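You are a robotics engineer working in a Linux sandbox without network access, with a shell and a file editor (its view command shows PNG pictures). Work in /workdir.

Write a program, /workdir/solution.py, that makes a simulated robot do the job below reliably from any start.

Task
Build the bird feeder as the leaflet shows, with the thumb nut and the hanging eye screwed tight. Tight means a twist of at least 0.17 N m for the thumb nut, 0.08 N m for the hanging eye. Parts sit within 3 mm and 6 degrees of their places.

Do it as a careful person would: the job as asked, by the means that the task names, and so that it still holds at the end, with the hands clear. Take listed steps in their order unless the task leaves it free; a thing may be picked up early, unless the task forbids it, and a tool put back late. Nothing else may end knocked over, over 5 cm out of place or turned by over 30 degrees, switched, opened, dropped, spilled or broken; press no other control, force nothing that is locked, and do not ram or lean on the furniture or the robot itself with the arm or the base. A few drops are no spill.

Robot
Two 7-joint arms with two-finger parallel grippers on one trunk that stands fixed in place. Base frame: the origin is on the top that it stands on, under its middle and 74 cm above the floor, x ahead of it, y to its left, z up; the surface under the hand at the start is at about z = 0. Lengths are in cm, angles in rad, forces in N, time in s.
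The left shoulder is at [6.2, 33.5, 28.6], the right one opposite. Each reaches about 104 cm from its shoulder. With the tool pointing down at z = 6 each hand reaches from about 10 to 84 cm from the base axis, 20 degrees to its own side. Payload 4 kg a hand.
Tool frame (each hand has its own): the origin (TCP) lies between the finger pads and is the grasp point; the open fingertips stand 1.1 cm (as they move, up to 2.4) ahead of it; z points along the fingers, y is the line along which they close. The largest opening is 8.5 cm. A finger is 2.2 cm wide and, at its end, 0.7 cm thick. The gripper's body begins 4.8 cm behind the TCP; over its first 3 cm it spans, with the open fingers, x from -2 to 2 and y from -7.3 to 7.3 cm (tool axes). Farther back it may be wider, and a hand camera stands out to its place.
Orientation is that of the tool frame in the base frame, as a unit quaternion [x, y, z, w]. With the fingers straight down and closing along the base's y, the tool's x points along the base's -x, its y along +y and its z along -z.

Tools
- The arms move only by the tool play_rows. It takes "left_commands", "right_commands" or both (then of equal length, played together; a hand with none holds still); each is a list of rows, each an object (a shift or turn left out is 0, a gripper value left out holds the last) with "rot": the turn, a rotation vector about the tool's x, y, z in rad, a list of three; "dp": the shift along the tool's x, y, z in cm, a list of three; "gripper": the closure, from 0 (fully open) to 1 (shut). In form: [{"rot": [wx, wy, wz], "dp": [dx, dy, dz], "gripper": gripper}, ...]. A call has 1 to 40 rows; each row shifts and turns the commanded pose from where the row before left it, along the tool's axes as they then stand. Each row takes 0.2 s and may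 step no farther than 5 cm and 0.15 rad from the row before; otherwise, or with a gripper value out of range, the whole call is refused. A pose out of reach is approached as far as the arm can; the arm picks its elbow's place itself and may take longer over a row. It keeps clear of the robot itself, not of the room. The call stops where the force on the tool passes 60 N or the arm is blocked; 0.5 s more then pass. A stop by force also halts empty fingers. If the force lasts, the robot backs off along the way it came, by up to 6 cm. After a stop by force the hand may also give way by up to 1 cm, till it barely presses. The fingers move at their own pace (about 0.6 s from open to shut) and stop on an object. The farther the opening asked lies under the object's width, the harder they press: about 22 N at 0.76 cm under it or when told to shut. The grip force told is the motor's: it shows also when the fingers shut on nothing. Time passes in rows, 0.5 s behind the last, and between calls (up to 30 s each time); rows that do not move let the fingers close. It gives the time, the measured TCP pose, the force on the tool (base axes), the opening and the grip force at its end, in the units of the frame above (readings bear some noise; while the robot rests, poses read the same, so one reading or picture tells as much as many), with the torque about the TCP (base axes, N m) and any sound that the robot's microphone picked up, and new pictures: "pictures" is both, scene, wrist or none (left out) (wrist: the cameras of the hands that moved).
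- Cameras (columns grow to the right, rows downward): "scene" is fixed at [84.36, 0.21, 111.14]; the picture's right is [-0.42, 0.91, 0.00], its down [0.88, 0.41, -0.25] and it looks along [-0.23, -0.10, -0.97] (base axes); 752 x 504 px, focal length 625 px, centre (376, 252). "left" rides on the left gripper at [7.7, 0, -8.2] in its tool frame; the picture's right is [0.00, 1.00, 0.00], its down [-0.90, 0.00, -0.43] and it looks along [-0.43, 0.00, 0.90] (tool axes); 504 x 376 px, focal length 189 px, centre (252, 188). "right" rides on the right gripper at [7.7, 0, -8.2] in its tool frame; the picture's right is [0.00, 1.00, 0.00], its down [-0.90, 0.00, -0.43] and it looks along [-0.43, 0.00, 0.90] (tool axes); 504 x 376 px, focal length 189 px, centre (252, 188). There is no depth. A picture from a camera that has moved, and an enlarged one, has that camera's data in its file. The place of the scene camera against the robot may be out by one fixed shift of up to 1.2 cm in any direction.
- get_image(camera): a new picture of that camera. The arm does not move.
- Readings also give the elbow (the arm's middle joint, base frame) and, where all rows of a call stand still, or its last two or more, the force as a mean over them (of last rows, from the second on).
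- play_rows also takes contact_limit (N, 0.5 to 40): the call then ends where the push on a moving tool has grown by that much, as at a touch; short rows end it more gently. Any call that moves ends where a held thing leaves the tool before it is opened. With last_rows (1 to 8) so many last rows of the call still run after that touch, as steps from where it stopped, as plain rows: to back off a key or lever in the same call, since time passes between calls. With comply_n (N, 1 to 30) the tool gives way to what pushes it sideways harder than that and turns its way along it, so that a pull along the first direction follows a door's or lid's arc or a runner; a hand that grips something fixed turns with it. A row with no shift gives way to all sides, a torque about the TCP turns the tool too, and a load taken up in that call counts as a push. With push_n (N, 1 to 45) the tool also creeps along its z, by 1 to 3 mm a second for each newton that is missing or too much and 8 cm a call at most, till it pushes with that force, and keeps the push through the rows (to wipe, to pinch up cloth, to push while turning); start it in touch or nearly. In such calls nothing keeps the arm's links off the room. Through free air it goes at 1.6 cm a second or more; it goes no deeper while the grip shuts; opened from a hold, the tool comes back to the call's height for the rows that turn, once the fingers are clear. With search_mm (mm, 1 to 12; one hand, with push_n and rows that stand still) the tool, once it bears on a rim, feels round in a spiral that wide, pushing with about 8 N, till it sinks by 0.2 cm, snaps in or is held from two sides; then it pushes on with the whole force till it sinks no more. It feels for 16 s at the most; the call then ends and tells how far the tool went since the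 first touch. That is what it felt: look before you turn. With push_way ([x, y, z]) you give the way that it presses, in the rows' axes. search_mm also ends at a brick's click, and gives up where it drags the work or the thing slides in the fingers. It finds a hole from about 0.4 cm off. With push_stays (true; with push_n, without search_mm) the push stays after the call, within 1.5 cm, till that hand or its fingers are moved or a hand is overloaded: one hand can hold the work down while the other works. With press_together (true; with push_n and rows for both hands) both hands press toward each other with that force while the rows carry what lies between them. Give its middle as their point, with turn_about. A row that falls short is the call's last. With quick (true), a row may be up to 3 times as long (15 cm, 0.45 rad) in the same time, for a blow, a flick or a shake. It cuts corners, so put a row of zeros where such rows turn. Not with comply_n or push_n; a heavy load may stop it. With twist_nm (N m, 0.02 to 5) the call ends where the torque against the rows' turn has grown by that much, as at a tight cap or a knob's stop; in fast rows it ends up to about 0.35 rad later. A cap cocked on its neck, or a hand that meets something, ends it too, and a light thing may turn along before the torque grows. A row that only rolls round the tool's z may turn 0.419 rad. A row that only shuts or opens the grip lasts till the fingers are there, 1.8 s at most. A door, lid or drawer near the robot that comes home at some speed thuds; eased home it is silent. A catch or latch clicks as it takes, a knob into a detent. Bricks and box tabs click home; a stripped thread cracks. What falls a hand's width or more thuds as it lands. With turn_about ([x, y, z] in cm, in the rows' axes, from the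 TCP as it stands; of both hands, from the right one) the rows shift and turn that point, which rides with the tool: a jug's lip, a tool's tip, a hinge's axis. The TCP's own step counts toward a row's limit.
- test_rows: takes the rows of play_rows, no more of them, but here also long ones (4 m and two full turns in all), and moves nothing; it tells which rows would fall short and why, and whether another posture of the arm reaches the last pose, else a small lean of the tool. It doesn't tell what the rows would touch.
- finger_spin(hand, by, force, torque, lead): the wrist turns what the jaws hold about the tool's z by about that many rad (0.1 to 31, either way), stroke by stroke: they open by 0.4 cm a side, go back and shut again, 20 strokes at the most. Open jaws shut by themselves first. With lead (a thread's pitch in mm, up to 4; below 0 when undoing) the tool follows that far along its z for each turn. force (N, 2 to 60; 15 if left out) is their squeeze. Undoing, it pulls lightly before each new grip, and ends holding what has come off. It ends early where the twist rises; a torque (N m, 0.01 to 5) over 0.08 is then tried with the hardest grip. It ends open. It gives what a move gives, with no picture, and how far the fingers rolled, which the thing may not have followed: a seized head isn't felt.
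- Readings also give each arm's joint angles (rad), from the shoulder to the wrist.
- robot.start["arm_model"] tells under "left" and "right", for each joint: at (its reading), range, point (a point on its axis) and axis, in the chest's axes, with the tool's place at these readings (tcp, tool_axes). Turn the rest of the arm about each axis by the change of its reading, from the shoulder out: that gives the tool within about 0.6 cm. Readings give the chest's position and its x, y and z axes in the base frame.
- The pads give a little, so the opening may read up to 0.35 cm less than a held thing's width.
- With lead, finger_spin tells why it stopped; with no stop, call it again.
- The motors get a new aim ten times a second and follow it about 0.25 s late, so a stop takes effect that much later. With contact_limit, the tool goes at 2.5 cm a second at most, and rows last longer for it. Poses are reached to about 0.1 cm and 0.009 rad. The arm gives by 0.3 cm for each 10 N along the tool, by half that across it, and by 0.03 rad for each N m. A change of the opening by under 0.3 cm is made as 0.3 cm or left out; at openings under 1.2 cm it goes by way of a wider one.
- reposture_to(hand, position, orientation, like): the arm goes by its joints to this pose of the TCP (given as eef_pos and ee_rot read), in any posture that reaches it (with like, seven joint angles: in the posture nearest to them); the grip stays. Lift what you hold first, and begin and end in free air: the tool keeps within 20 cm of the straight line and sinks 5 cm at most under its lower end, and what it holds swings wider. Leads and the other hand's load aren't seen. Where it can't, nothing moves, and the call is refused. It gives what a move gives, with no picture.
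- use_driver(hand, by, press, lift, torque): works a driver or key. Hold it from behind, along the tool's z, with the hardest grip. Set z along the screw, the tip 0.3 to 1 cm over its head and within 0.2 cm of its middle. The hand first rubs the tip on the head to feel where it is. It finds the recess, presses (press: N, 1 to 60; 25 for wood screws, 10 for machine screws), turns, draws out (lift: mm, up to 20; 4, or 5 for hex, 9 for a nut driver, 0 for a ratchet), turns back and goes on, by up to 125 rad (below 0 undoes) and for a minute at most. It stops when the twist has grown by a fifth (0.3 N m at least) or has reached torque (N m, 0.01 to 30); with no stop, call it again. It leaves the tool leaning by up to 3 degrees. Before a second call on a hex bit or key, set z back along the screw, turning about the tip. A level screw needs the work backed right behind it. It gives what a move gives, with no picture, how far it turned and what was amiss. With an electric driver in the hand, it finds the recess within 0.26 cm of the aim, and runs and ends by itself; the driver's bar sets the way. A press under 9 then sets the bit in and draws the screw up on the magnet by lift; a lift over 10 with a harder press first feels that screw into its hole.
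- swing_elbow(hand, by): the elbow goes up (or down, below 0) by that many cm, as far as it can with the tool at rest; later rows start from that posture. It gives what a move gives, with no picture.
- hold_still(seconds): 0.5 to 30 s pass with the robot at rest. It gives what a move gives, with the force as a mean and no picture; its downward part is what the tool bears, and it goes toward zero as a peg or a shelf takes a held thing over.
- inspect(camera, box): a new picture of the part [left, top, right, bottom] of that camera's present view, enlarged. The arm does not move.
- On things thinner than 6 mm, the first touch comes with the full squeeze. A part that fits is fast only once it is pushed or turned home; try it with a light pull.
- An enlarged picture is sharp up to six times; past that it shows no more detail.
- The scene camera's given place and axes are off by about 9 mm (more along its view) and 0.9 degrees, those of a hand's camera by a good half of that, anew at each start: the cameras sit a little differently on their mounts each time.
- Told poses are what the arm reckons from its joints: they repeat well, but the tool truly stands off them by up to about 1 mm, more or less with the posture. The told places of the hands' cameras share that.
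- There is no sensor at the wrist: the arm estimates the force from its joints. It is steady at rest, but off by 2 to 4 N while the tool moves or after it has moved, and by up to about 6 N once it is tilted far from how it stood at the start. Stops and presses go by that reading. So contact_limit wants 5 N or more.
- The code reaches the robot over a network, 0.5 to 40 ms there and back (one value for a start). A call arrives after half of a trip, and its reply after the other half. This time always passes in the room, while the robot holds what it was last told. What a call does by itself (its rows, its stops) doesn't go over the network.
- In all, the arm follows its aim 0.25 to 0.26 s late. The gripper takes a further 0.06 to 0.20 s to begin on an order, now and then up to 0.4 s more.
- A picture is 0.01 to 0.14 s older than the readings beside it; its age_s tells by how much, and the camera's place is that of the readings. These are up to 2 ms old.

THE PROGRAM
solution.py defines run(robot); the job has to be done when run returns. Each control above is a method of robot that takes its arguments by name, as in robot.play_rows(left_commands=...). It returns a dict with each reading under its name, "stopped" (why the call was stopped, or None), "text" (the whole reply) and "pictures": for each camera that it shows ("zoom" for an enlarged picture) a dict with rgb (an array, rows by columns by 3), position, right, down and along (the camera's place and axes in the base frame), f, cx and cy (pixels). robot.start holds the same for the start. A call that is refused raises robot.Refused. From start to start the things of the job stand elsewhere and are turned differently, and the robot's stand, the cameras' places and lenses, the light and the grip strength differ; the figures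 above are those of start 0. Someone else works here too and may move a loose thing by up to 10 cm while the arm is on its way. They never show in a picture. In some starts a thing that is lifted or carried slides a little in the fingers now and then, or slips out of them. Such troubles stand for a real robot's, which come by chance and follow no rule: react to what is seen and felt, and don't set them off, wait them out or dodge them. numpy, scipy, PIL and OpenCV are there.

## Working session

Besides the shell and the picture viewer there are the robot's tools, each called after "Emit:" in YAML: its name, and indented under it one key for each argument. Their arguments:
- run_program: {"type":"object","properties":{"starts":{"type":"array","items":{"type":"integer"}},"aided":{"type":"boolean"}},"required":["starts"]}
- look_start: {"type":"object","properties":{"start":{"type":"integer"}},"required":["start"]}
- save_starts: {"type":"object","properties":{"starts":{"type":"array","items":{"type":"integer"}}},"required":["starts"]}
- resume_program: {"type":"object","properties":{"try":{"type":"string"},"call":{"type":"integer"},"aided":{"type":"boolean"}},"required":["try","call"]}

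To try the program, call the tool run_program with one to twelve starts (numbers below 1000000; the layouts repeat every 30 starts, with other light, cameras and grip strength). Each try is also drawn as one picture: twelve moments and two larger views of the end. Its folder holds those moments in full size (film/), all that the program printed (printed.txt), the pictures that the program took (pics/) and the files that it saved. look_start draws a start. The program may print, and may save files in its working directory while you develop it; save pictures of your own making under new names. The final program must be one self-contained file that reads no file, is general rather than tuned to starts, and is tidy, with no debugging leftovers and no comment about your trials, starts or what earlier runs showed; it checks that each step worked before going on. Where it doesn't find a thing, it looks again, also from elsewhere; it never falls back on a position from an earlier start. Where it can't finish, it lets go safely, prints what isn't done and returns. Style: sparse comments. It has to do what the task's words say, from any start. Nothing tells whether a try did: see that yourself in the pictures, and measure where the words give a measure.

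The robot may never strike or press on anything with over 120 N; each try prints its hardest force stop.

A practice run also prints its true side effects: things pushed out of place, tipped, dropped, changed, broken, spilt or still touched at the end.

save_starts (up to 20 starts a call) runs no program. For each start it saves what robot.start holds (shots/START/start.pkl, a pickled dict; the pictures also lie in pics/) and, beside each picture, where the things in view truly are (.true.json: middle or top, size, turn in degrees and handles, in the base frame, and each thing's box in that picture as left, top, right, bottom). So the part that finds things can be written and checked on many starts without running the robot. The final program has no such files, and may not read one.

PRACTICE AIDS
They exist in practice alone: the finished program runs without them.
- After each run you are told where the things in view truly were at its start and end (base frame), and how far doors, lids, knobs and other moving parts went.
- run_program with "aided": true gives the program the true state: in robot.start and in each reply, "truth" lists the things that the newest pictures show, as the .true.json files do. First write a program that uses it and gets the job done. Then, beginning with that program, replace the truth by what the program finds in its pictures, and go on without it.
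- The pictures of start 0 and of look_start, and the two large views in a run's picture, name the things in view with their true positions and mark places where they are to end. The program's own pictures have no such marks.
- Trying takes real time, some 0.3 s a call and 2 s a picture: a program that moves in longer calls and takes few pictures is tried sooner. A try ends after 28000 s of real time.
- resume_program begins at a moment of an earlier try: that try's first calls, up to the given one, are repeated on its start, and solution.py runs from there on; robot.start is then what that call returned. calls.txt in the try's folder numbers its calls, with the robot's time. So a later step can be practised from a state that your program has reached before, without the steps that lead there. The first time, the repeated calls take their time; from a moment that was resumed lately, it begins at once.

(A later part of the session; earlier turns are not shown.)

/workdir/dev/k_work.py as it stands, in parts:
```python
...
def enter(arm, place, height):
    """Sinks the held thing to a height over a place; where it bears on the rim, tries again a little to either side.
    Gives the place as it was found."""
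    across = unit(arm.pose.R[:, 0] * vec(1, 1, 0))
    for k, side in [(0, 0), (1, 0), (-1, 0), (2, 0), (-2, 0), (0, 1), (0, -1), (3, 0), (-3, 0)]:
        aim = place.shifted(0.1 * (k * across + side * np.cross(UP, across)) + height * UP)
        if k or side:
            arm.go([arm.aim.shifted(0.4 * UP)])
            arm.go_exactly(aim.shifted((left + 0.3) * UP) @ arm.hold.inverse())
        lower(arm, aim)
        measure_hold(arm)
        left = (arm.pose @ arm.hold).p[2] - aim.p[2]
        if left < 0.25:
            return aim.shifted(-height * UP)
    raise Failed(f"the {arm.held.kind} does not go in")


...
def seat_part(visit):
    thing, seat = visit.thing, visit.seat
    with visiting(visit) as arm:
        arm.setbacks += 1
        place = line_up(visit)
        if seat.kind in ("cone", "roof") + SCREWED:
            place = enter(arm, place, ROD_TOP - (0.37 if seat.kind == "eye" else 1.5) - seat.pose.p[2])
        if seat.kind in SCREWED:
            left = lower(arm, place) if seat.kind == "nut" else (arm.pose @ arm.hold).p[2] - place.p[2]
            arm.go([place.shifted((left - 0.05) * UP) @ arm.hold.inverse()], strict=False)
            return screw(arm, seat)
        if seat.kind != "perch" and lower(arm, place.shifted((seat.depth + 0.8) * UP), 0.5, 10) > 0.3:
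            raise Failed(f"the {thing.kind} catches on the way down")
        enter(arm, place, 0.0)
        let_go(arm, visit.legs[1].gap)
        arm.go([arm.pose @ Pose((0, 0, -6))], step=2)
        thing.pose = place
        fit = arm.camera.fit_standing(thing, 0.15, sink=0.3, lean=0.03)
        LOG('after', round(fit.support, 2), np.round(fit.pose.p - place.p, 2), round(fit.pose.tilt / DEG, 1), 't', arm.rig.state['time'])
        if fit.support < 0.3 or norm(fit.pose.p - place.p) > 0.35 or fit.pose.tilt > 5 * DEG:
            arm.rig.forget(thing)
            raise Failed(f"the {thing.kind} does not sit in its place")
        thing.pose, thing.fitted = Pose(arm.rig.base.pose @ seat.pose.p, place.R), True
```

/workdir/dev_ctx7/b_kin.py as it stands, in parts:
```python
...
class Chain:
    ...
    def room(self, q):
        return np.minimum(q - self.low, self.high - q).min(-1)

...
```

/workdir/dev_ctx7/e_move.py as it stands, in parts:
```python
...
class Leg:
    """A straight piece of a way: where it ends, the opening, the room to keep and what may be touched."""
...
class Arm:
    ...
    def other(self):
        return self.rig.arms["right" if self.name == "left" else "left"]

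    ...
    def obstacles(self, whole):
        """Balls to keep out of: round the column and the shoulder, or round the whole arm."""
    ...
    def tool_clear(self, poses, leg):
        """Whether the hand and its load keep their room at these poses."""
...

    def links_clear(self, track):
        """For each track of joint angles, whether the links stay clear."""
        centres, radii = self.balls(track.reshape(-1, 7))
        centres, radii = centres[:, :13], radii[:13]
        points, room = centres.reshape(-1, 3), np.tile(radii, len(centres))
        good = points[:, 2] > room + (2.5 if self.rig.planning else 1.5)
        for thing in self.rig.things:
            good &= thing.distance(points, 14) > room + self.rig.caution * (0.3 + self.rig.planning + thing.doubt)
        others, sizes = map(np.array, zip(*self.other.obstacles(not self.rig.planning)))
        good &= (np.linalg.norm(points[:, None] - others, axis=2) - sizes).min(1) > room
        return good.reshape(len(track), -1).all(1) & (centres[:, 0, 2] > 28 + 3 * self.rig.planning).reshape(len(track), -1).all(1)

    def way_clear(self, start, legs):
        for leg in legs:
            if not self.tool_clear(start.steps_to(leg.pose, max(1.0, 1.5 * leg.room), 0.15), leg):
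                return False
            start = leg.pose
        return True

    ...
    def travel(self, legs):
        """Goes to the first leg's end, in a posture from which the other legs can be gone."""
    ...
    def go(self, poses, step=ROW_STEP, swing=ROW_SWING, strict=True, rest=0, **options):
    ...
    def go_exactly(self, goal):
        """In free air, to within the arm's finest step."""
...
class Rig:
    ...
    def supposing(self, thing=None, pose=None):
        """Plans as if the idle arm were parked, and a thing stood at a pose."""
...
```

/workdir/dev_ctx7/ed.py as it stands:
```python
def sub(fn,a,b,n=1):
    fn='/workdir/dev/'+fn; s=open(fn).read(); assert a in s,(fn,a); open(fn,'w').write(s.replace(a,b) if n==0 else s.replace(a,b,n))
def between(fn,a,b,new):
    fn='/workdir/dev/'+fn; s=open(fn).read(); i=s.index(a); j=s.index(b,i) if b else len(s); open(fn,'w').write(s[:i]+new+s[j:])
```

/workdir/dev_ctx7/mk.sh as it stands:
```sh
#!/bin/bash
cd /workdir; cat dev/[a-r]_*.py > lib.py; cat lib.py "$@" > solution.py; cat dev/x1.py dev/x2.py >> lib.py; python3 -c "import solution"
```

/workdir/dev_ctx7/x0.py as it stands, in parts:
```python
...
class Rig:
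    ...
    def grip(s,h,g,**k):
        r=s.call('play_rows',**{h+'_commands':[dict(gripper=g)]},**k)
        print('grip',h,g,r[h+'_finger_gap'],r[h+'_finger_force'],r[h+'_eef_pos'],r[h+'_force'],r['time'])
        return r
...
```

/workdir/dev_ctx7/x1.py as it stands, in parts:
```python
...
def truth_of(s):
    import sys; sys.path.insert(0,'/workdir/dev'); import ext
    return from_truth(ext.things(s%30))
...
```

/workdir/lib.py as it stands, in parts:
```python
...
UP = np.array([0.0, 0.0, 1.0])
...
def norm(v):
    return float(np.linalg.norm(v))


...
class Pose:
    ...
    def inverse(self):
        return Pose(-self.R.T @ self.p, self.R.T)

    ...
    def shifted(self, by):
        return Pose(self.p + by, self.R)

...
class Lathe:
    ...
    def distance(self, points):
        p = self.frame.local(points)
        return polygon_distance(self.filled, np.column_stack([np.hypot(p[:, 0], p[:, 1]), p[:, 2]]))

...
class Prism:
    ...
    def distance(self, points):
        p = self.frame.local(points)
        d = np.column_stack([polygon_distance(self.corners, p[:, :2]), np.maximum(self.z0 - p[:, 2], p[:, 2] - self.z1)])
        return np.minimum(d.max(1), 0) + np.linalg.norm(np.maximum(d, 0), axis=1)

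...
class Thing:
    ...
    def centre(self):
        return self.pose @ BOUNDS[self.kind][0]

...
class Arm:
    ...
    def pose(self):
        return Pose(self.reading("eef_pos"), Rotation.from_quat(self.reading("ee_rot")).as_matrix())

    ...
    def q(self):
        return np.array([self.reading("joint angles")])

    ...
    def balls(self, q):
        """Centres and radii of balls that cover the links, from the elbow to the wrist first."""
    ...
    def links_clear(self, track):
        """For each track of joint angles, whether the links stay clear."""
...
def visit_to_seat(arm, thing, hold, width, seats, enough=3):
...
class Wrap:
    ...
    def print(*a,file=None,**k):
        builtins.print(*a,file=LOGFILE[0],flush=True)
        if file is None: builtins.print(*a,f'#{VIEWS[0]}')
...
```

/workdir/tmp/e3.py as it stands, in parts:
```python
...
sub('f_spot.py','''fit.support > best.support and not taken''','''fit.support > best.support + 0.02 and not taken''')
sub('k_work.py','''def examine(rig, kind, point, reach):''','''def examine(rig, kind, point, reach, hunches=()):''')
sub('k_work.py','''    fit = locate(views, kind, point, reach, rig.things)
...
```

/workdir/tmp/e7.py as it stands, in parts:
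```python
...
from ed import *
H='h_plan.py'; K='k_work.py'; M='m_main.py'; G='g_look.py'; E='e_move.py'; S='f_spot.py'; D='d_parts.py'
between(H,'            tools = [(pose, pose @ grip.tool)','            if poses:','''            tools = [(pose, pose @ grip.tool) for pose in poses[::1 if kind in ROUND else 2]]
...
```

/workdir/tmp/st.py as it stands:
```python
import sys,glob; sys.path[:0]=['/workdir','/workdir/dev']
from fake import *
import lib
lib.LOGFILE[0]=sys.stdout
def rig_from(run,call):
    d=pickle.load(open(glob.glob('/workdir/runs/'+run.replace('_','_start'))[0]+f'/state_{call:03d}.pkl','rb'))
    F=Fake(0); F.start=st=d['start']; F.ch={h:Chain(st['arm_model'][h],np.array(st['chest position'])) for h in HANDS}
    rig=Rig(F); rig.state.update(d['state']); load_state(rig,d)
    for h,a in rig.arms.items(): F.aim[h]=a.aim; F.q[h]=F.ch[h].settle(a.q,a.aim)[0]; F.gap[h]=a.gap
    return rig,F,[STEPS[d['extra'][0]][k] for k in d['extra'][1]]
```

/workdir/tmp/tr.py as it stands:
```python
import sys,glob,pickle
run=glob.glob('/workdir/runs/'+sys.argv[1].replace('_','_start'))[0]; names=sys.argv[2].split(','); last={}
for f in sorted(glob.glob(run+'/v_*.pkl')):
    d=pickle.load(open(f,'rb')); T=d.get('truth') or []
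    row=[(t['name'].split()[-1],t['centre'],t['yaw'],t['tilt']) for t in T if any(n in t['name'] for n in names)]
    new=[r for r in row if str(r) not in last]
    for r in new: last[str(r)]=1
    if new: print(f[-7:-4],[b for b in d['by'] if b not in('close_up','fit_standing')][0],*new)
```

Emit:
run_program:
  starts: [29,6,13,22,25,7,9,21]
  aided: true

```text
start 29: the program ran to its end; ended at 993 s after 749 calls; force stops 0; side effects: none; picture: runs/035_start29/film.png
truly, at the start (base frame, cm): feeder base middle [23.1, 24.3, 11.3], turned -162.0 degrees; perch middle [47.9, 39.1, 2.3], turned -11.0 degrees; perch middle [27.7, 59.3, 2.3], turned 100.0 degrees; perch middle [19.6, 46.5, 2.3], turned -24.0 degrees; perch middle [22.8, 57.8, 2.3], turned -44.0 degrees; seed cone middle [16.4, 39.1, 1.4], turned -102.0 degrees; port ring middle [6.4, 17.3, 1.6], turned 23.0 degrees; seed tube middle [-2.5, 24.0, 2.8], turned -177.0 degrees; port ring middle [-11.4, 13.0, 1.6], turned -121.0 degrees; seed tube middle [10.9, 6.6, 2.8], turned -66.0 degrees; feeder roof middle [58.8, 50.7, 2.3], turned 165.0 degrees; thumb nut middle [10.4, 46.1, 0.8], turned 177.0 degrees; hanging eye middle [38.6, 66.1, 0.8], turned -91.0 degrees; perch holder middle [34.6, 43.1, 1.1], turned -135.0 degrees; leaflet middle [58.5, 17.0, 13.3], turned -132.0 degrees
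truly, at the end (base frame, cm): feeder base middle [23.2, 24.1, 11.3], turned -179.0 degrees; perch middle [18.7, 28.4, 3.1], turned 46.0 degrees; perch middle [18.9, 19.6, 3.1], turned -44.0 degrees; perch middle [27.6, 19.8, 3.1], turned -134.0 degrees; perch middle [27.4, 28.6, 3.1], turned -44.0 degrees; seed cone middle [23.2, 24.0, 2.9], turned -137.0 degrees; port ring middle [23.3, 24.1, 9.7], turned 1.0 degrees; seed tube middle [23.2, 24.0, 6.0], turned 170.0 degrees; port ring middle [23.2, 24.0, 2.4], turned -178.0 degrees; seed tube middle [23.3, 24.1, 13.3], turned -154.0 degrees; feeder roof middle [23.2, 24.0, 17.7], turned -157.0 degrees; thumb nut middle [23.2, 24.1, 20.7], turned 171.0 degrees; hanging eye middle [23.2, 24.1, 23.8], turned 17.0 degrees
The feeder is built. #249

start 6: the program ran to its end; ended at 893 s after 682 calls; force stops 0; side effects: none; picture: runs/035_start6/film.png
truly, at the start (base frame, cm): feeder base middle [50.9, -9.8, 11.3], turned -118.0 degrees; perch middle [62.6, -2.3, 2.3], turned -74.0 degrees; perch middle [77.1, -21.4, 2.3], turned 108.0 degrees; perch middle [66.4, -15.3, 2.3], turned -76.0 degrees; perch middle [61.0, -24.4, 3.5], turned -147.0 degrees; seed cone middle [71.4, -5.5, 1.4], turned -115.0 degrees; port ring middle [56.8, 7.6, 1.6], turned 78.0 degrees; seed tube middle [30.1, 22.3, 2.8], turned -86.0 degrees; port ring middle [38.8, 10.8, 1.6], turned 99.0 degrees; seed tube middle [20.0, 3.2, 2.8], turned 168.0 degrees; feeder roof middle [72.5, -32.6, 2.3], turned -3.0 degrees; thumb nut middle [46.0, 19.3, 0.8], turned -20.0 degrees; hanging eye middle [84.6, -18.7, 0.8], turned -97.0 degrees; leaflet middle [37.6, -49.8, 13.3], turned 150.0 degrees; perch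 holder middle [60.6, -24.5, 1.1], turned 142.0 degrees
truly, at the end (base frame, cm): feeder base middle [50.8, -9.8, 11.3], turned -129.0 degrees; perch middle [56.9, -9.2, 3.1], turned -84.0 degrees; perch middle [50.1, -3.7, 3.1], turned 6.0 degrees; perch middle [51.5, -16.0, 3.1], turned 6.0 degrees; perch middle [44.6, -10.5, 3.1], turned -84.0 degrees; seed cone middle [50.8, -9.8, 2.9], turned -139.0 degrees; port ring middle [50.7, -9.9, 2.4], turned 51.0 degrees; seed tube middle [50.7, -9.9, 6.0], turned -139.0 degrees; port ring middle [50.7, -10.0, 9.7], turned 51.0 degrees; seed tube middle [50.8, -10.0, 13.3], turned 84.0 degrees; feeder roof middle [50.8, -9.9, 17.7], turned -2.0 degrees; thumb nut middle [50.8, -9.8, 20.7], turned -70.0 degrees; hanging eye middle [50.8, -9.8, 23.8], turned -158.0 degrees; leaflet middle [37.6, -49.8, 13.3], turned 150.0 degrees
Setback: the ring slipped out of the fingers. #134
Setback: the roof slipped out of the fingers. #195
The feeder is built. #255

start 13: the program ran to its end; ended at 964 s after 641 calls; force stops 0; side effects: none; picture: runs/035_start13/film.png
truly, at the start (base frame, cm): feeder base middle [46.9, -4.9, 11.3], turned -92.0 degrees; perch middle [50.6, -31.7, 2.3], turned 19.0 degrees; perch middle [75.9, -9.5, 2.3], turned -66.0 degrees; perch middle [68.7, -14.1, 3.5], turned -152.0 degrees; perch middle [37.3, -23.8, 2.3], turned -75.0 degrees; seed cone middle [23.1, 6.3, 1.4], turned 96.0 degrees; port ring middle [38.4, 15.3, 1.6], turned -49.0 degrees; seed tube middle [11.0, -5.0, 2.8], turned -22.0 degrees; port ring middle [31.4, 23.8, 1.6], turned 118.0 degrees; seed tube middle [30.8, -17.8, 2.8], turned 93.0 degrees; feeder roof middle [79.5, -32.6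, 2.3], turned -59.0 degrees; thumb nut middle [31.2, 6.9, 0.8], turned -36.0 degrees; hanging eye middle [43.1, -31.9, 0.8], turned -47.0 degrees; leaflet middle [38.4, -50.6, 13.3], turned 145.0 degrees; perch holder middle [62.6, -18.8, 1.1], turned 115.0 degrees
truly, at the end (base frame, cm): feeder base middle [46.9, -4.8, 11.3], turned -96.0 degrees; perch middle [42.2, -8.7, 3.1], turned -51.0 degrees; perch middle [43.0, 0.0, 3.1], turned -141.0 degrees; perch middle [50.9, -9.5, 3.1], turned 40.0 degrees; perch middle [51.7, -0.8, 3.1], turned -51.0 degrees; seed cone middle [46.9, -4.8, 2.9], turned 46.0 degrees; port ring middle [46.9, -4.8, 2.4], turned -95.0 degrees; seed tube middle [46.9, -4.8, 6.0], turned 63.0 degrees; feeder roof middle [46.9, -4.7, 17.7], turned -80.0 degrees; thumb nut middle [46.9, -4.8, 20.7], turned -76.0 degrees; hanging eye middle [46.9, -4.8, 23.8], turned -20.0 degrees; leaflet middle [38.4, -50.6, 13.3], turned 145.0 degrees
The feeder is built. #256

start 22: the program ran to its end; ended at 862 s after 662 calls; force stops 0; side effects: none; picture: runs/035_start22/film.png
truly, at the start (base frame, cm): feeder base middle [55.1, -8.7, 11.3], turned -83.0 degrees; perch middle [66.9, -34.4, 2.3], turned -92.0 degrees; perch middle [38.2, -1.1, 3.5], turned 21.0 degrees; perch middle [41.4, -28.1, 2.3], turned 32.0 degrees; perch middle [20.7, -32.2, 2.3], turned -41.0 degrees; seed cone middle [64.7, -26.3, 1.4], turned 159.0 degrees; port ring middle [54.2, -29.4, 1.6], turned -143.0 degrees; seed tube middle [75.2, -34.5, 2.8], turned 95.0 degrees; port ring middle [73.6, -18.5, 1.6], turned 35.0 degrees; seed tube middle [73.8, -8.4, 2.8], turned -132.0 degrees; feeder roof middle [20.1, -8.5, 2.3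], turned -83.0 degrees; thumb nut middle [64.8, 7.2, 0.8], turned -79.0 degrees; hanging eye middle [55.5, -21.7, 0.8], turned -77.0 degrees; perch holder middle [39.1, -8.3, 1.1], turned -8.0 degrees; leaflet middle [24.0, 16.7, 13.3], turned -1.0 degrees
truly, at the end (base frame, cm): feeder base middle [55.0, -8.8, 11.3], turned -85.0 degrees; perch middle [59.7, -12.7, 3.1], turned 51.0 degrees; perch middle [51.0, -13.5, 3.1], turned -39.0 degrees; perch middle [58.9, -4.0, 3.1], turned -38.0 degrees; perch middle [50.1, -4.8, 3.1], turned 51.0 degrees; seed cone middle [54.9, -8.8, 2.9], turned -169.0 degrees; port ring middle [54.9, -8.6, 9.7], turned -84.0 degrees; seed tube middle [55.0, -8.7, 13.3], turned 117.0 degrees; port ring middle [55.0, -8.7, 2.4], turned -83.0 degrees; seed tube middle [54.9, -8.6, 6.0], turned -142.0 degrees; feeder roof middle [54.9, -8.7, 17.7], turned 13.0 degrees; thumb nut middle [55.0, -8.8, 20.7], turned -93.0 degrees; hanging eye middle [55.0, -8.8, 23.8], turned 157.0 degrees
The feeder is built. #242

start 25: the program ran to its end; ended at 978 s after 776 calls; force stops 0; side effects: none; picture: runs/035_start25/film.png
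truly, at the start (base frame, cm): feeder base middle [38.9, 28.4, 11.3], turned -72.0 degrees; perch middle [35.7, -1.4, 2.3], turned 162.0 degrees; perch middle [59.2, 32.9, 2.3], turned 83.0 degrees; perch middle [48.7, 12.9, 2.3], turned 97.0 degrees; perch middle [54.5, 23.6, 3.5], turned 49.0 degrees; seed cone middle [16.0, 30.4, 1.4], turned -176.0 degrees; port ring middle [34.7, 11.5, 1.6], turned 47.0 degrees; seed tube middle [24.8, -0.9, 2.8], turned -69.0 degrees; port ring middle [15.2, 12.5, 1.6], turned -99.0 degrees; seed tube middle [11.8, 22.5, 2.8], turned 12.0 degrees; feeder roof middle [80.6, 19.9, 2.3], turned 153.0 degrees; thumb nut middle [1.7, 19.1, 0.8], turned 17.0 degrees; hanging eye middle [66.3, 6.1, 0.8], turned 124.0 degrees; leaflet middle [49.8, -22.7, 13.3], turned 165.0 degrees; perch holder middle [55.5, 19.0, 1.1], turned 180.0 degrees
truly, at the end (base frame, cm): feeder base middle [39.2, 28.9, 11.3], turned -70.0 degrees; perch middle [36.6, 23.2, 3.1], turned -25.0 degrees; perch middle [44.8, 26.3, 3.1], turned 65.0 degrees; perch middle [41.8, 34.5, 3.1], turned 155.0 degrees; port ring middle [39.1, 28.9, 2.4], turned 15.0 degrees; port ring middle [39.2, 28.8, 9.7], turned -163.0 degrees; seed tube middle [39.2, 28.9, 6.0], turned -41.0 degrees; feeder roof middle [39.2, 28.9, 17.7], turned 52.0 degrees; thumb nut middle [39.2, 28.9, 20.7], turned -143.0 degrees; hanging eye middle [39.2, 28.9, 23.8], turned 139.0 degrees
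Setback: the ring does not go in. #136
The feeder is built. #263

start 7: the program ran to its end; ended at 929 s after 692 calls; force stops 0; side effects: none; picture: runs/035_start7/film.png
truly, at the start (base frame, cm): feeder base middle [45.0, -9.9, 11.3], turned 59.0 degrees; perch middle [70.4, -29.6, 2.3], turned 70.0 degrees; perch middle [63.6, -0.2, 2.3], turned -57.0 degrees; perch middle [62.9, -28.6, 0.5], turned 18.0 degrees; perch middle [79.7, -25.0, 2.3], turned 148.0 degrees; seed cone middle [62.1, -6.5, 1.4], turned 165.0 degrees; port ring middle [55.7, 5.7, 1.6], turned 127.0 degrees; seed tube middle [23.0, 3.4, 2.8], turned 166.0 degrees; port ring middle [42.1, 16.5, 1.6], turned 41.0 degrees; seed tube middle [33.5, 25.4, 2.8], turned 10.0 degrees; feeder roof middle [62.8, -37.9, 2.3], turned -26.0 degrees; thumb nut middle [28.0, -4.8, 0.8], turned -105.0 degrees; hanging eye middle [75.6, -12.3, 0.8], turned -163.0 degrees; perch holder middle [54.6, -25.5, 1.1], turned 118.0 degrees; leaflet middle [43.8, -50.3, 13.3], turned 145.0 degrees
truly, at the end (base frame, cm): feeder base middle [44.9, -9.9, 11.3], turned 54.0 degrees; perch middle [44.0, -3.7, 3.1], turned 9.0 degrees; perch middle [38.8, -10.8, 3.1], turned -81.0 degrees; perch middle [51.1, -8.9, 3.1], turned -81.0 degrees; perch middle [45.9, -16.0, 3.1], turned -171.0 degrees; seed cone middle [45.0, -9.9, 2.9], turned -173.0 degrees; port ring middle [45.0, -9.9, 2.4], turned -126.0 degrees; seed tube middle [44.9, -10.0, 13.3], turned 101.0 degrees; port ring middle [44.9, -10.1, 9.7], turned 144.0 degrees; seed tube middle [44.9, -10.0, 6.0], turned -12.0 degrees; feeder roof middle [44.9, -9.9, 17.7], turned -32.0 degrees; thumb nut middle [44.9, -9.9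, 20.7], turned -114.0 degrees; hanging eye middle [44.9, -9.9, 23.8], turned -19.0 degrees; leaflet middle [43.8, -50.3, 13.3], turned 145.0 degrees
Setback: the eye is not where it was. #225
The feeder is built. #240

start 9: the program ran to its end; ended at 1105 s after 735 calls; force stops 0; side effects: none; picture: runs/035_start9/film.png
truly, at the start (base frame, cm): feeder base middle [32.1, 7.2, 11.3], turned 137.0 degrees; perch middle [50.0, -17.6, 2.3], turned 21.0 degrees; perch middle [62.4, 8.5, 2.3], turned -50.0 degrees; perch middle [45.8, 11.7, 2.3], turned -58.0 degrees; perch middle [41.8, -6.2, 2.3], turned -84.0 degrees; seed cone middle [16.5, 32.7, 1.4], turned 65.0 degrees; port ring middle [34.3, 28.3, 1.6], turned -101.0 degrees; seed tube middle [26.7, 39.5, 2.8], turned -38.0 degrees; port ring middle [26.0, 23.8, 1.6], turned -137.0 degrees; seed tube middle [16.7, 13.0, 2.8], turned -151.0 degrees; feeder roof middle [62.2, -26.0, 2.3], turned 28.0 degrees; hanging eye middle [61.7, -7.1, 0.8], turned -46.0 degrees; perch holder middle [50.2, -6.4, 1.1], turned 135.0 degrees; leaflet middle [26.8, -26.3, 13.3], turned 133.0 degrees
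truly, at the end (base frame, cm): feeder base middle [32.1, 7.2, 11.3], turned 137.0 degrees; perch middle [38.3, 7.4, 3.1], turned -88.0 degrees; perch middle [32.3, 1.0, 3.1], turned 1.0 degrees; perch middle [31.8, 13.4, 3.1], turned 2.0 degrees; seed cone middle [32.1, 7.2, 2.9], turned 68.0 degrees; port ring middle [32.0, 7.3, 9.7], turned 137.0 degrees; seed tube middle [32.0, 7.2, 6.0], turned -9.0 degrees; port ring middle [32.1, 7.2, 2.4], turned -42.0 degrees; feeder roof middle [32.1, 7.2, 17.7], turned 25.0 degrees; thumb nut middle [32.1, 7.2, 20.7], turned -66.0 degrees; hanging eye middle [32.1, 7.2, 23.8], turned -175.0 degrees
Setback: no free way to the place. #117
Setback: no free way to the place. #117
Setback: no free way to the place. #117
Setback: no free way to the place. #117
Setback: no free way to the place. #117
Setback: no free way to the place. #117
Setback: no free way to the place. #117
Setback: no free way to the place. #117
Setback: no free way to the place. #117
The feeder is built. #245

start 21: the program ran to its end; ended at 879 s after 668 calls; force stops 0; side effects: none; picture: runs/035_start21/film.png
truly, at the start (base frame, cm): feeder base middle [38.7, -10.6, 11.3], turned -82.0 degrees; perch middle [17.9, -30.3, 2.3], turned -6.0 degrees; perch middle [37.3, -26.2, 2.3], turned 113.0 degrees; perch middle [30.8, -34.6, 2.3], turned -85.0 degrees; perch middle [22.8, -36.3, 2.3], turned -121.0 degrees; seed cone middle [83.2, -5.8, 1.4], turned 51.0 degrees; port ring middle [56.9, -29.6, 1.6], turned -68.0 degrees; seed tube middle [62.6, -3.9, 2.8], turned 16.0 degrees; port ring middle [62.0, -19.7, 1.6], turned -88.0 degrees; seed tube middle [72.7, -30.4, 2.8], turned -78.0 degrees; feeder roof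 middle [9.6, -12.4, 2.3], turned -18.0 degrees; thumb nut middle [68.4, -21.8, 0.8], turned -17.0 degrees; hanging eye middle [39.2, -34.9, 0.8], turned -57.0 degrees; perch holder middle [25.0, -16.0, 1.1], turned 0.0 degrees; leaflet middle [20.2, 17.2, 13.3], turned 1.0 degrees
truly, at the end (base frame, cm): feeder base middle [38.4, -10.5, 11.3], turned -97.0 degrees; perch middle [43.3, -6.7, 3.1], turned -52.0 degrees; perch middle [33.5, -14.4, 3.1], turned -52.0 degrees; perch middle [34.5, -5.6, 3.1], turned 38.0 degrees; perch middle [42.3, -15.4, 3.1], turned -142.0 degrees; seed cone middle [38.3, -10.5, 2.9], turned 105.0 degrees; port ring middle [38.4, -10.4, 9.7], turned -97.0 degrees; seed tube middle [38.4, -10.5, 13.3], turned -35.0 degrees; port ring middle [38.4, -10.4, 2.4], turned -95.0 degrees; seed tube middle [38.4, -10.4, 6.0], turned -82.0 degrees; feeder roof middle [38.4, -10.5, 17.7], turned -24.0 degrees; thumb nut middle [38.4, -10.5, 20.7], turned -33.0 degrees; hanging eye middle [38.4, -10.5, 23.8], turned 9.0 degrees
Setback: no free way to the place. #47
The feeder is built. #242
```

```bash
cd /workdir; grep -n -B3 -A45 "#117" runs/035_start9/log.txt | cut -c1-230 | sed -n 1,90p
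```

```text
117-   loose ring 0.74 446 [-0.01 -0.01 -0.02] #115
118-   port -0.6 1.47 #115
119-   closed 5.88 0.71 [0.03 0.16 0.03] #116
120:   hold 0.77 [ 0.04 -0.06 -0.07] [ 0.1  0.1 -0.2] 5.88 #117
121:   -- call 242 t 296.5 #117
122-Setback: no free way to the place.
123:   -- call 244 t 298.1 #117
124-Setback: no free way to the place.
125:   -- call 246 t 309.7 #117
126-Setback: no free way to the place.
127:   -- call 248 t 322.6 #117
128:   LAY [51. 15.  0.] 0 #117
129-Setback: no free way to the place.
130:   -- call 250 t 337.1 #117
131:   LAY [51. 15.  0.] 0 #117
132-Setback: no free way to the place.
133:   -- call 252 t 348.6 #117
134:   LAY [51. 15.  0.] 0 #117
135-Setback: no free way to the place.
136:   -- call 254 t 361.6 #117
137:   LAY [51. 15.  0.] 0 #117
138-Setback: no free way to the place.
139:   -- call 256 t 375.6 #117
140:   LAY [51. 15.  0.] 0 #117
141-Setback: no free way to the place.
142:   -- call 258 t 389.6 #117
143:   LAY [45. 21.  0.] 0 #117
144-Setback: no free way to the place.
145:   -- call 260 t 403.6 #117
146:   LAY [45. 21.  0.] 0 #117
147-   hold 0.73 [-0.01  0.    0.01] [-0. -0.  0.] 5.88 #120
148-   -- call 271 t 426.2 #121
149-   TAKE ring right [26. 24.  2.] False 1.0 426.2 #122
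150-   hop 0.01 0.1 437.1 #122
151-   hop 0.02 0.04 442.9 #122
152-   loose ring 0.78 628 [-0.19  0.06 -0.12] #125
153-   port 43.0 1.0 #125
154-   -- call 282 t 445.6 #125
155-   TAKE ring right [26. 24.  2.] False 1.0 445.6 #126
156-   hop 0.03 0.03 456.9 #126
157-   hop 0.03 0.03 462.6 #126
158-   loose ring 0.79 630 [ 0.2  -0.02 -0.11] #129
159-   port 0.9 1.0 #129
160-   loose ring 0.75 489 [ 0.    0.   -0.06] #130
161-   port -0.7 1.0 #130
162-   closed 5.72 0.79 [ 0.02 -0.09  0.05] #131
163-   hold 0.76 [-0.04  0.   -0.02] [-0.   0.1  0. ] 5.72 #132
164-   -- call 300 t 474.9 #132
165-   hop 0.01 0.09 484.0 #132
166-   hop 0.04 0.02 489.7 #132
167-   base 0.95 [0.012 0.015 0.002] #134
168-   hold 0.79 [ 0.01 -0.    0.03] [ 0. -0. -0.] 5.72 #135
169-   base 0.95 [0.001 0.005 0.004] #136
170-   lower [-0.06  0.12  0.02] [-1.2 -0.3 -2.1] #136
171-   lower [-0.05  0.13  0.02] [-0.3 -0.9 -1.2] #136
172-   hold 0.77 [-0.02 -0.    0.03] [-0.  -0.6  0. ] 5.72 #137
173-   after 0.8 [-0.    0.1  -0.11] 0.3 t 512.1 #138
174-   -- call 322 t 512.1 #138
175-   TAKE tube right [27. 40.  3.] False 1.0 512.1 #139
176-   loose tube 0.82 520 [ 0.04  0.06 -0.09] #142
177-   loose tube 0.75 474 [-0.01 -0.06 -0.  ] #143
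178-   closed 4.96 0.78 [ 0.01 -0.02 -0.  ] #144
179-   hold 0.95 [ 0.01 -0.    0.  ] [ 0.  0. -0.] 4.96 #145
180-   -- call 336 t 528.8 #145
181-   base 0.94 [-0.023 -0.022  0.005] #147
182-   hold 0.88 [-0.    0.    0.02] [-0.  -0.1  0. ] 4.96 #148
183-   base 0.94 [-0.004  0.007 -0.008] #149
184-   lower [ 0.1   0.04 -0.2 ] [-1.5  0.1 -2.4] #149
185-   lower [ 0.13  0.03 -0.03] [-1.6 -1.9  2. ] #149
186-   hold 0.84 [ 0.01  0.   -0.04] [-0.   0.2  0. ] 4.96 #150
187-   after 0.87 [ 0.17 -0.07 -0.06] 0.5 t 550.4 #151
188-   -- call 352 t 550.4 #151
189-   TAKE ring right [45. 21.  2.] False 1.0 550.4 #152
190-   loose ring 0.79 627 [-0.12  0.05 -0.11] #155
191-   port 0.5 1.31 #155
```

```bash
cd /workdir; awk '/TAKE ring/{f=1} f' runs/035_start25/log.txt | cut -c1-200 | sed -n 1,95p; python3 tmp/tr.py 035_25 ring,base | cut -c1-200
```

```text
   TAKE ring right [35. 12.  2.] False 1.0 292.8 #113
   loose ring 0.79 626 [ 0.17 -0.08 -0.09] #116
   port -43.3 1.33 #116
   -- call 258 t 299.9 #116
   TAKE ring right [15. 13.  2.] False 1.0 299.9 #117
   loose ring 0.8 626 [-0.17 -0.05 -0.08] #120
   port -9.3 1.0 #120
   loose ring 0.74 484 [-0.01  0.04  0.01] #121
   port -0.4 1.0 #121
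   closed 5.88 0.75 [-0.03  0.14  0.02] #122
   hold 0.84 [ 0.02 -0.   -0.02] [ 0.  -0.1 -0. ] 5.88 #123
   -- call 272 t 317.2 #123
   base 0.96 [-0.029 -0.014  0.005] #125
   hold 0.8 [-0.   -0.   -0.01] [ 0.   0.1 -0. ] 5.88 #126
   base 0.97 [ 0.003 -0.002  0.007] #127
   lower [-0.09 -0.29 -0.26] [-0.8  0.4 -0.5] #127
   lower [ 0.04 -0.25  0.29] [0.5 0.2 0.4] #127
   hold 0.76 [-0.15 -0.03  0.16] [-0.  -6.2 -0. ] 5.88 #128
   lower [0.16 0.   0.54] [ 3.1 -4.3 -2.4] #128
   hold 0.79 [-0.08  0.03  0.02] [ 0.1 -2.1  0. ] 5.88 #129
   lower [ 0.1  -0.01  0.43] [ 1.8 -3.5 -1.5] #129
   hold 0.73 [-0.02 -0.   -0.02] [ 0.  -0.1 -0. ] 5.88 #130
   lower [ 0.38 -0.09  0.67] [ 1.3 -2.8 -2.4] #130
   hold 0.77 [-0.02  0.03  0.04] [-0.1 -1.1  0.1] 5.88 #131
   lower [ 0.28 -0.04  0.64] [ 2.3 -4.8 -1.7] #131
   hold 0.72 [-0.06 -0.    0.03] [ 0.  -1.3 -0. ] 5.88 #132
   lower [ 0.28 -0.03  0.91] [ 1.6 -4.9 -1.7] #132
   hold 0.75 [-0.04 -0.    0.  ] [-0.  -0.8  0. ] 5.88 #133
   lower [ 0.36 -0.13  0.94] [ 2.5 -3.6 -2. ] #133
   hold 0.78 [-0.03 -0.    0.02] [ 0.  -0.6 -0. ] 5.88 #134
   lower [0.12 0.04 1.02] [ 1.  -2.8 -3.7] #134
   hold 0.77 [-0.02 -0.    0.01] [ 0.  -0.3 -0. ] 5.88 #135
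   lower [ 0.28 -0.14  1.05] [ 2.  -3.9 -4.1] #135
   hold 0.76 [ 0.   -0.02  0.02] [ 0.1 -1.3 -0.1] 5.88 #136
Setback: the ring does not go in.
   -- call 333 t 390.5 #136
   LAY [21. 12.  0.] 0 #136
   hold 0.82 [-0.04 -0.   -0.02] [ 0.  -0.1 -0. ] 5.88 #139
   -- call 344 t 400.7 #140
   TAKE ring right [35. 12.  2.] False 1.0 400.7 #141
   loose ring 0.8 623 [-0.22  0.11 -0.09] #144
   port 0.0 1.0 #144
   loose ring 0.75 484 [-0.01 -0.   -0.03] #145
   port 0.0 1.0 #145
   closed 5.88 0.75 [ 0.01 -0.06  0.04] #146
   hold 0.81 [-0.01 -0.01  0.06] [ 0.6  0.6 -0.8] 5.88 #147
   -- call 358 t 413.1 #147
   base 0.88 [0.23  0.351 0.014] #149
   hold 0.78 [-0.   -0.   -0.01] [ 0.  -0.1 -0. ] 5.88 #150
   base 0.89 [-0.003  0.029 -0.01 ] #151
   lower [ 0.22  0.14 -0.15] [-0.8  1.2 -0.1] #151
   lower [0.15 0.23 0.5 ] [ 0.4  1.6 -0.5] #151
   hold 0.69 [ 0.01 -0.   -0.01] [ 0.   0.3 -0. ] 5.88 #152
   lower [-0.07  0.08  0.02] [-1.   2.9  1.8] #152
   hold 0.76 [-0.09  0.01 -0.02] [-0.2 -2.3  0.3] 5.88 #153
   after 0.79 [-0.02 -0.03 -0.06] 0.4 t 442.6 #154
   -- call 381 t 442.6 #154
   TAKE tube right [12. 23.  3.] False 1.0 442.6 #155
   hop 0.0 0.07 449.5 #155
   hop 0.02 0.06 451.8 #155
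   loose tube 0.73 523 [-0.01  0.02 -0.02] #158
   loose tube 0.77 458 [ 0.03 -0.01  0.02] #159
   closed 5.01 0.84 [-0.03 -0.14 -0.01] #160
   hold 0.83 [ 0.   -0.    0.01] [-0.  0.  0.] 5.01 #161
   -- call 399 t 461.0 #161
   base 0.85 [-0.031 -0.014  0.035] #163
   hold 0.98 [ 0.01  0.   -0.04] [-0.   0.2  0. ] 5.01 #164
   base 0.87 [0.006 0.003 0.032] #165
   lower [ 0.1   0.15 -0.29] [ 1.7  1.5 -2.1] #165
   lower [0.06 0.19 0.01] [1.  0.3 2.4] #165
   hold 0.93 [0.   0.   0.01] [-0.  -0.1  0. ] 5.01 #166
   after 0.9 [ 0.11 -0.   -0.03] 0.5 t 481.1 #167
   -- call 414 t 481.1 #167
   TAKE ring right [21. 12.  2.] False 1.0 481.1 #168
   loose ring 0.78 624 [-0.06 -0.   -0.09] #171
   port 0.9 1.0 #171
   loose ring 0.78 478 [ 0.01  0.02 -0.02] #172
   port -0.0 1.0 #172
   closed 5.88 0.79 [-0.01 -0.25  0.04] #173
   hold 0.78 [-0.01  0.   -0.01] [-0.  0.  0.] 5.88 #174
   -- call 428 t 493.4 #174
   base 0.88 [0.05  0.02  0.042] #176
   hold 0.69 [0.02 0.   0.01] [-0.   0.1  0. ] 5.88 #177
   base 0.88 [-0.02  -0.02   0.015] #178
   lower [ 0.11 -0.09 -0.24] [ 1.5  1.1 -1.1] #178
   lower [ 0.05  0.02 -0.02] [ 1.  -0.1  2.1] #178
   hold 0.73 [ 0.    0.   -0.01] [-0.   0.1  0. ] 5.88 #179
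   after 0.84 [ 0.02  0.07 -0.09] 0.5 t 514.3 #180
   -- call 445 t 514.3 #180
   TAKE tube right [25. -1.  3.] False 1.0 514.3 #181
   loose tube 0.69 524 [-0.06  0.09 -0.03] #182
   loose tube 0.73 620 [-0.25 -0.03  0.02] #183
   closed 4.91 0.62 [ 0.04  0.01 -0.05] #184
   hold 0.75 [ 0.15 -0.06 -0.11] [ 0.   0.1 -0.1] 4.91 #185
   -- call 457 t 526.0 #185
001 complete ('base', [38.9, 28.4, 11.3], -72.0, 0) ('ring', [34.7, 11.5, 1.6], 47.0, 0) ('ring', [15.2, 12.5, 1.6], -99.0, 0)
072 seat_part ('base', [38.9, 28.5, 11.3], -72.0, 0)
122 grasp ('ring', [15.2, 12.4, 1.6], -99.0, 0)
123 fit_held ('ring', [15.3, 12.4, 8.6], -99.0, 0)
124 line_up ('ring', [39.0, 28.4, 31.1], -161.0, 0)
126 fit_held ('ring', [39.0, 28.4, 26.5], -161.0, 0)
128 fit_held ('ring', [39.0, 28.2, 2.7], -161.0, 6)
129 fit_held ('base', [39.0, 28.5, 11.3], -71.0, 0) ('ring', [39.1, 28.3, 3.0], -161.0, 3)
130 fit_held ('base', [38.9, 28.9, 11.6], -71.0, 2) ('ring', [39.0, 28.5, 2.9], -161.0, 1)
131 fit_held ('base', [39.1, 28.6, 11.3], -70.0, 0) ('ring', [39.4, 28.1, 3.1], -161.0, 2)
132 fit_held ('base', [39.0, 29.1, 11.6], -70.0, 2) ('ring', [39.2, 28.5, 3.1], -161.0, 3)
133 fit_held ('base', [39.1, 29.2, 11.6], -70.0, 3) ('ring', [39.3, 28.4, 3.4], -161.0, 2)
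134 fit_held ('base', [39.0, 29.3, 11.7], -70.0, 3) ('ring', [39.2, 28.2, 3.4], -161.0, 2)
135 fit_held ('base', [38.9, 29.2, 11.6], -71.0, 2) ('ring', [39.2, 28.1, 3.5], -161.0, 2)
136 fit_held ('base', [38.9, 29.7, 11.9], -70.0, 5) ('ring', [39.2, 28.5, 3.5], -161.0, 2)
137 check_surroundings ('base', [39.2, 28.8, 11.3], -70.0, 0) ('ring', [21.1, 11.9, 8.7], -109.0, 0)
140 lay ('ring', [21.1, 11.9, 1.6], -109.0, 0)
146 grasp ('ring', [34.7, 11.6, 1.6], 47.0, 0)
147 fit_held ('ring', [34.7, 11.5, 8.6], 47.0, 0)
148 line_up ('ring', [38.9, 28.2, 31.3], 18.0, 1)
150 fit_held ('ring', [39.2, 28.5, 26.8], 17.0, 1)
152 fit_held ('ring', [39.4, 28.9, 3.0], 18.0, 1)
153 fit_held ('ring', [39.2, 28.7, 2.5], 18.0, 2)
154 seat_part ('ring', [39.2, 28.8, 2.4], 18.0, 0)
166 fit_held ('ring', [39.2, 28.9, 2.4], 17.0, 0)
167 seat_part ('ring', [39.1, 28.9, 2.4], 16.0, 0)
173 grasp ('ring', [21.2, 12.2, 1.6], -110.0, 0)
174 fit_held ('ring', [21.1, 12.2, 8.6], -110.0, 0)
175 line_up ('ring', [39.2, 28.9, 31.0], -163.0, 0)
177 fit_held ('ring', [39.2, 28.9, 26.5], -163.0, 0)
179 fit_held ('ring', [39.2, 28.8, 9.7], -163.0, 0)
262 screw ('base', [39.2, 28.9, 11.3], -70.0, 0) ('ring', [39.1, 28.9, 2.4], 15.0, 0)
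```

```bash
cd /workdir; sed -n 105,121p runs/035_start9/log.txt | cut -c1-200; grep -n "" runs/035_start9/calls.txt | sed -n 236,262p | cut -c1-260; cat > tmp/nf.py <<'EOF'
from st import *
rig,F,seats=rig_from('035_9',242)
for t in rig.things: print(t.kind,t.centre.round(1),t.doubt)
for a in rig.arms.values(): print(a.name,a.pose.p.round(1),a.q.round(2),a.held and a.held.kind,a.chain.shoulder, (a.chain.room(a.q)).round(2), a.balls(a.q)[0][0,0].round(1), a.links_clear(a.q[None]))
print(rig.caution)
EOF
cd tmp; OMP_NUM_THREADS=1 python3 nf.py; cat ../dev/b_kin.py
```

```text
   lower [ 0.02 -0.06 -0.07] [-0.9 -0.2 -1.3] #107
   hold 0.87 [ 0.02 -0.    0.02] [ 0.   0.1 -0. ] 1.68 #108
   lower [ 0.05 -0.04 -0.21] [-2.1 -0.7 -2.1] #108
   lower [ 0.06 -0.01 -0.1 ] [-1.5 -1.2 -0.1] #108
   hold 0.91 [-0.    0.01 -0.  ] [-0.  -0.1  0.1] 1.68 #109
   after 0.99 [ 0.    0.   -0.13] 0.4 t 269.6 #110
   -- call 224 t 269.6 #110
   TAKE ring right [34. 28.  2.] False 1.0 269.6 #111
   hop 0.04 0.09 280.1 #111
   hop 0.05 0.02 285.6 #111
   loose ring 0.78 625 [ 0.07  0.1  -0.09] #114
   port -10.7 1.31 #114
   loose ring 0.74 446 [-0.01 -0.01 -0.02] #115
   port -0.6 1.47 #115
   closed 5.88 0.71 [0.03 0.16 0.03] #116
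   hold 0.77 [ 0.04 -0.06 -0.07] [ 0.1  0.1 -0.2] 5.88 #117
   -- call 242 t 296.5 #117
236:236 290.4 s play_rows
237:237 292.9 s play_rows
238:238 293.0 s inspect
239:239 294.8 s play_rows
240:240 294.8 s inspect
241:241 296.5 s play_rows
242:242 296.5 s inspect
243:243 297.4 s test_rows
244:244 298.1 s play_rows
245:245 309.0 s test_rows
246:246 309.7 s play_rows
247:247 321.9 s test_rows
248:248 322.6 s play_rows
249:249 336.4 s test_rows
250:250 337.1 s play_rows
251:251 347.9 s test_rows
252:252 348.6 s play_rows
253:253 360.9 s test_rows
254:254 361.6 s play_rows
255:255 374.9 s test_rows
256:256 375.6 s play_rows
257:257 388.8 s test_rows
258:258 389.6 s play_rows
259:259 402.9 s test_rows
260:260 403.6 s play_rows
261:261 415.5 s test_rows
262:262 416.8 s play_rows
trunk [0.  0.  5.5] 0.0
base [32.   7.3  0.8] 0.0
leaflet [ 27.  -26.8  13.2] 0.9762708781429168
holder [50.4 -6.3  0.6] 0.43099543078437746
roof [ 62.3 -25.9   2.7] 0.43719473588868907
ring [34.4 28.4  8.5] 0.0
ring [26.1 23.8  1.6] 0.43855949391938953
perch [32.3  1.1  4.8] 0.0
perch [38.2  7.5  4.8] 0.0
perch [25.8  7.   4.8] 0.0
perch [31.8 13.5  4.8] 0.0
cone [32.   7.3  2.9] 0.0
nut [ 8.5 23.8  0.8] 0.06263568384249857
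tube [26.7 39.6  2.7] 0.055489238118274886
tube [16.8 13.   2.7] 0.4515892794680424
eye [62.4 -6.3  1.2] 0.06718219131842347
left [22.3 65.  42.2] [[-0.07  0.2   1.31  1.4  -0.2   1.69 -0.42]] None [ 5.99 32.99 28.6 ] [0.36] [14.9 34.6 69.7] [False]
right [34.  28.3 11. ] [[ 1.36  0.86 -0.02  1.4   0.88  0.74  1.47]] ring [  5.99 -33.01  28.6 ] [1.14] [13.1 -1.8 55.9] [False]
1.0
# ---------------------------------------------------------------- arm kinematics

class Chain:
    """Forward and inverse kinematics of one arm."""

    def __init__(self, model, chest):
        self.axes = unit(model["axis"])
        self.points = np.array(model["point"]) + chest
        self.tool = Pose(np.array(model["tcp"]) + chest, Rotation.from_matrix(np.array(model["tool_axes"]).T).as_matrix())
        self.at = np.array(model["at"])
        self.low, self.high = np.array(model["range"]).T
        points, axes, tcp, R = (a[0] for a in self.forward(np.zeros((1, 7))))
        self.signs = np.sign(axes[np.arange(7), [2, 1, 2, 1, 2, 1, 2]])
        self.upright = R[:]
        self.shoulder = vec(*points[0, :2], points[1, 2])
        self.upper, self.fore, self.wrist = np.diff([points[1, 2], points[3, 2], points[5, 2], tcp[2]])

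    def forward(self, q):
        R, t = np.tile(np.eye(3), (len(q), 1, 1)), np.zeros((len(q), 3))
        points, axes = [], []
        for j in range(7):
            points.append(R @ self.points[j] + t)
            axes.append(R @ self.axes[j])
            R = R @ about(self.axes[j], q[:, j] - self.at[j])
            t = points[-1] - R @ self.points[j]
        return np.stack(points, 1), np.stack(axes, 1), R @ self.tool.p + t, R @ self.tool.R

    def settle(self, q, pose, rounds=3):
        """The least change of the joints that brings the tool to a pose, and what is left of the way."""
        for k in range(rounds + 1):
            points, axes, tcp, R = self.forward(q)
            error = np.hstack([(pose.p - tcp) / 100, Rotation.from_matrix(pose.R @ R.transpose(0, 2, 1)).as_rotvec()])
            if k == rounds:
                return q, np.linalg.norm(error, axis=1)
            J = np.concatenate([np.cross(axes, (tcp[:, None] - points) / 100), axes], 2)
            move = np.linalg.solve(J.transpose(0, 2, 1) @ J + 1e-4 * np.eye(6), error[..., None])
            q = q + (J @ move)[..., 0]

    def room(self, q):
        return np.minimum(q - self.low, self.high - q).min(-1)

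    def postures(self, pose, swivels=(0, 0.35, -0.35, 0.7, -0.7, 1.05, -1.05)):
        """Joint angles that reach a pose with the elbow up, and how far the elbow is swung in each."""
        line = pose.p - self.wrist * pose.R[:, 2] - self.shoulder
        span = norm(line)
        if not 26 < span < self.upper + self.fore - 0.6:
            return np.zeros((0, 7)), np.zeros(0)
        line = line / span
        along = (span ** 2 + self.upper ** 2 - self.fore ** 2) / (2 * span)
        swivels = np.array(swivels, float)
        elbow = along * line + math.sqrt(self.upper ** 2 - along ** 2) * about(line, swivels) @ unit(UP - line * line[2])
        t = np.zeros((len(swivels), 7))
        R = np.tile(np.eye(3), (len(swivels), 1, 1))
        for j, way in ((0, elbow), (2, span * line - elbow), (4, np.tile(pose.R[:, 2], (len(swivels), 1)))):
            d = np.einsum("nji,nj->ni", R, unit(way))
            t[:, j], t[:, j + 1] = np.arctan2(d[:, 1], d[:, 0]), np.arccos(np.clip(d[:, 2], -1, 1))
            R = R @ rot_z(t[:, j]) @ rot_y(t[:, j + 1])
        rest = R.transpose(0, 2, 1) @ pose.R @ self.upright.T
        t[:, 6] = np.arctan2(rest[:, 1, 0], rest[:, 0, 0])
        found = []
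        for flips in itertools.product((False, True), repeat=3):
            other = t.copy()
            for j in np.flatnonzero(flips) * 2:
                other[:, [j, j + 2]] += PI
                other[:, j + 1] *= -1
            found.append(wrap(other * self.signs))
        q, swivels = np.vstack(found), np.tile(swivels, 8)
        keep = self.room(q) > 0.05
        if not keep.any():
            return np.zeros((0, 7)), np.zeros(0)
        q, left = self.settle(q[keep], pose)
        good = (left < 0.003) & (self.room(q) > 0.12)
        return q[good], swivels[keep][good]

    def follow(self, q, poses):
        """The joints along a way of the tool from each posture, and which postures stay within reach."""
        track, good = [], np.ones(len(q), bool)
        for pose in poses:
            after, left = self.settle(q, pose, 2)
            good &= (left < 0.004) & (self.room(after) > 0.08) & (np.abs(after - q).max(1) < 0.6)
            q = after
            track.append(q)
        return np.stack(track, 1), good
```

```bash
cd /workdir; cat > tmp/e4.py <<'EOF'
import sys; sys.path.insert(0,'/workdir/dev')
from ed import *
between('e_move.py','    def links_clear','    def way_clear','''    def links_clear(self, track):
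        """For each track of joint angles, whether the links stay clear. One that is too near already may come no nearer."""
        centres, radii = self.balls(np.vstack([self.q, track.reshape(-1, 7)]))
        rig, points = self.rig, centres[:, :13].reshape(-1, 3)
        others, sizes = map(np.array, zip(*self.other.obstacles(not rig.planning)))
        lowest = np.tile([20 + 3 * rig.planning] + [1.5 + rig.planning] * 12, len(centres))
        rooms = [points[:, 2] - lowest, (np.linalg.norm(points[:, None] - others, axis=2) - sizes).min(1)]
        rooms += [thing.distance(points, 14) - rig.caution * (0.3 + rig.planning + thing.doubt) for thing in rig.things]
        rooms = np.reshape(rooms, (len(rooms), -1, 13)) - radii[:13]
        good = rooms[:, 1:] > (0 if rig.planning else np.minimum(rooms[:, :1] - 0.15, 0))
        return good.all((0, 2)).reshape(len(track), -1).all(1)

''')
sub('k_work.py','''        enter(arm, place, 0.0)
''','''        if seat.kind in ("ring", "tube"):
            arm.go_exactly(place.shifted((seat.depth + 0.5) * UP) @ arm.hold.inverse())
        enter(arm, place, 0.0)
''')
sub('k_work.py','''        if k or side:
            arm.go([arm.aim.shifted(0.4 * UP)])
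''','''        if k or side:
            if not arm.tool_clear([aim @ arm.hold.inverse()], Leg(None, arm.gap, 0.15)):
                break
            arm.go([arm.aim.shifted(0.4 * UP)])
''')
EOF
python3 tmp/e4.py; bash dev/mk.sh dev/x1.py dev/x2.py dev/t_all.py; grep -n -B8 -A6 "Setback" runs/035_start21/log.txt | cut -c1-200; cat >> tmp/nf.py <<'EOF'
a=rig.arms['right']
with rig.supposing(): v=visit_to_seat(a,a.held,a.hold,a.grip.width,seats)
t=time.time(); a.travel(v.legs); print('ok',a.pose.p,time.time()-t)
EOF
cd tmp; OMP_NUM_THREADS=1 python3 nf.py | tail -6
```

```text
40-   hop 0.01 0.08 73.7 #33
41-   hop 0.04 0.03 76.5 #33
42-   hop 0.02 0.07 79.3 #33
43-   hop 0.01 0.06 81.9 #33
44-   hop 0.01 0.04 84.6 #33
45-   cal left base 5 0.45 [ 0.41  0.1  -0.36] [ 38.891 -10.553  -0.   ] yaw 7.81 tilt [0. 0.] 100.2 #46
46-   -- call 88 t 100.2 #46
47-   TAKE perch left [ 18. -30.   4.] False 1.0 100.2 #47
48:Setback: no free way to the place.
49-   -- call 91 t 106.6 #47
50-   TAKE perch left [ 18. -30.   4.] False 1.0 106.6 #48
51-   hop 0.01 0.04 132.3 #48
52-   hop 0.02 0.03 134.9 #48
53-   hop 0.07 0.05 136.8 #48
54-   hop 0.03 0.07 138.6 #48
tube [16.8 13.   2.7] 0.4515892794680424
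eye [62.4 -6.3  1.2] 0.06718219131842347
left [22.3 65.  42.2] [[-0.07  0.2   1.31  1.4  -0.2   1.69 -0.42]] None [ 5.99 32.99 28.6 ] [0.36] [14.9 34.6 69.7] [ True]
right [34.  28.3 11. ] [[ 1.36  0.86 -0.02  1.4   0.88  0.74  1.47]] ring [  5.99 -33.01  28.6 ] [1.14] [13.1 -1.8 55.9] [ True]
1.0
ok [31.63773109  7.36471966 33.5561265 ] 0.08773398399353027
```

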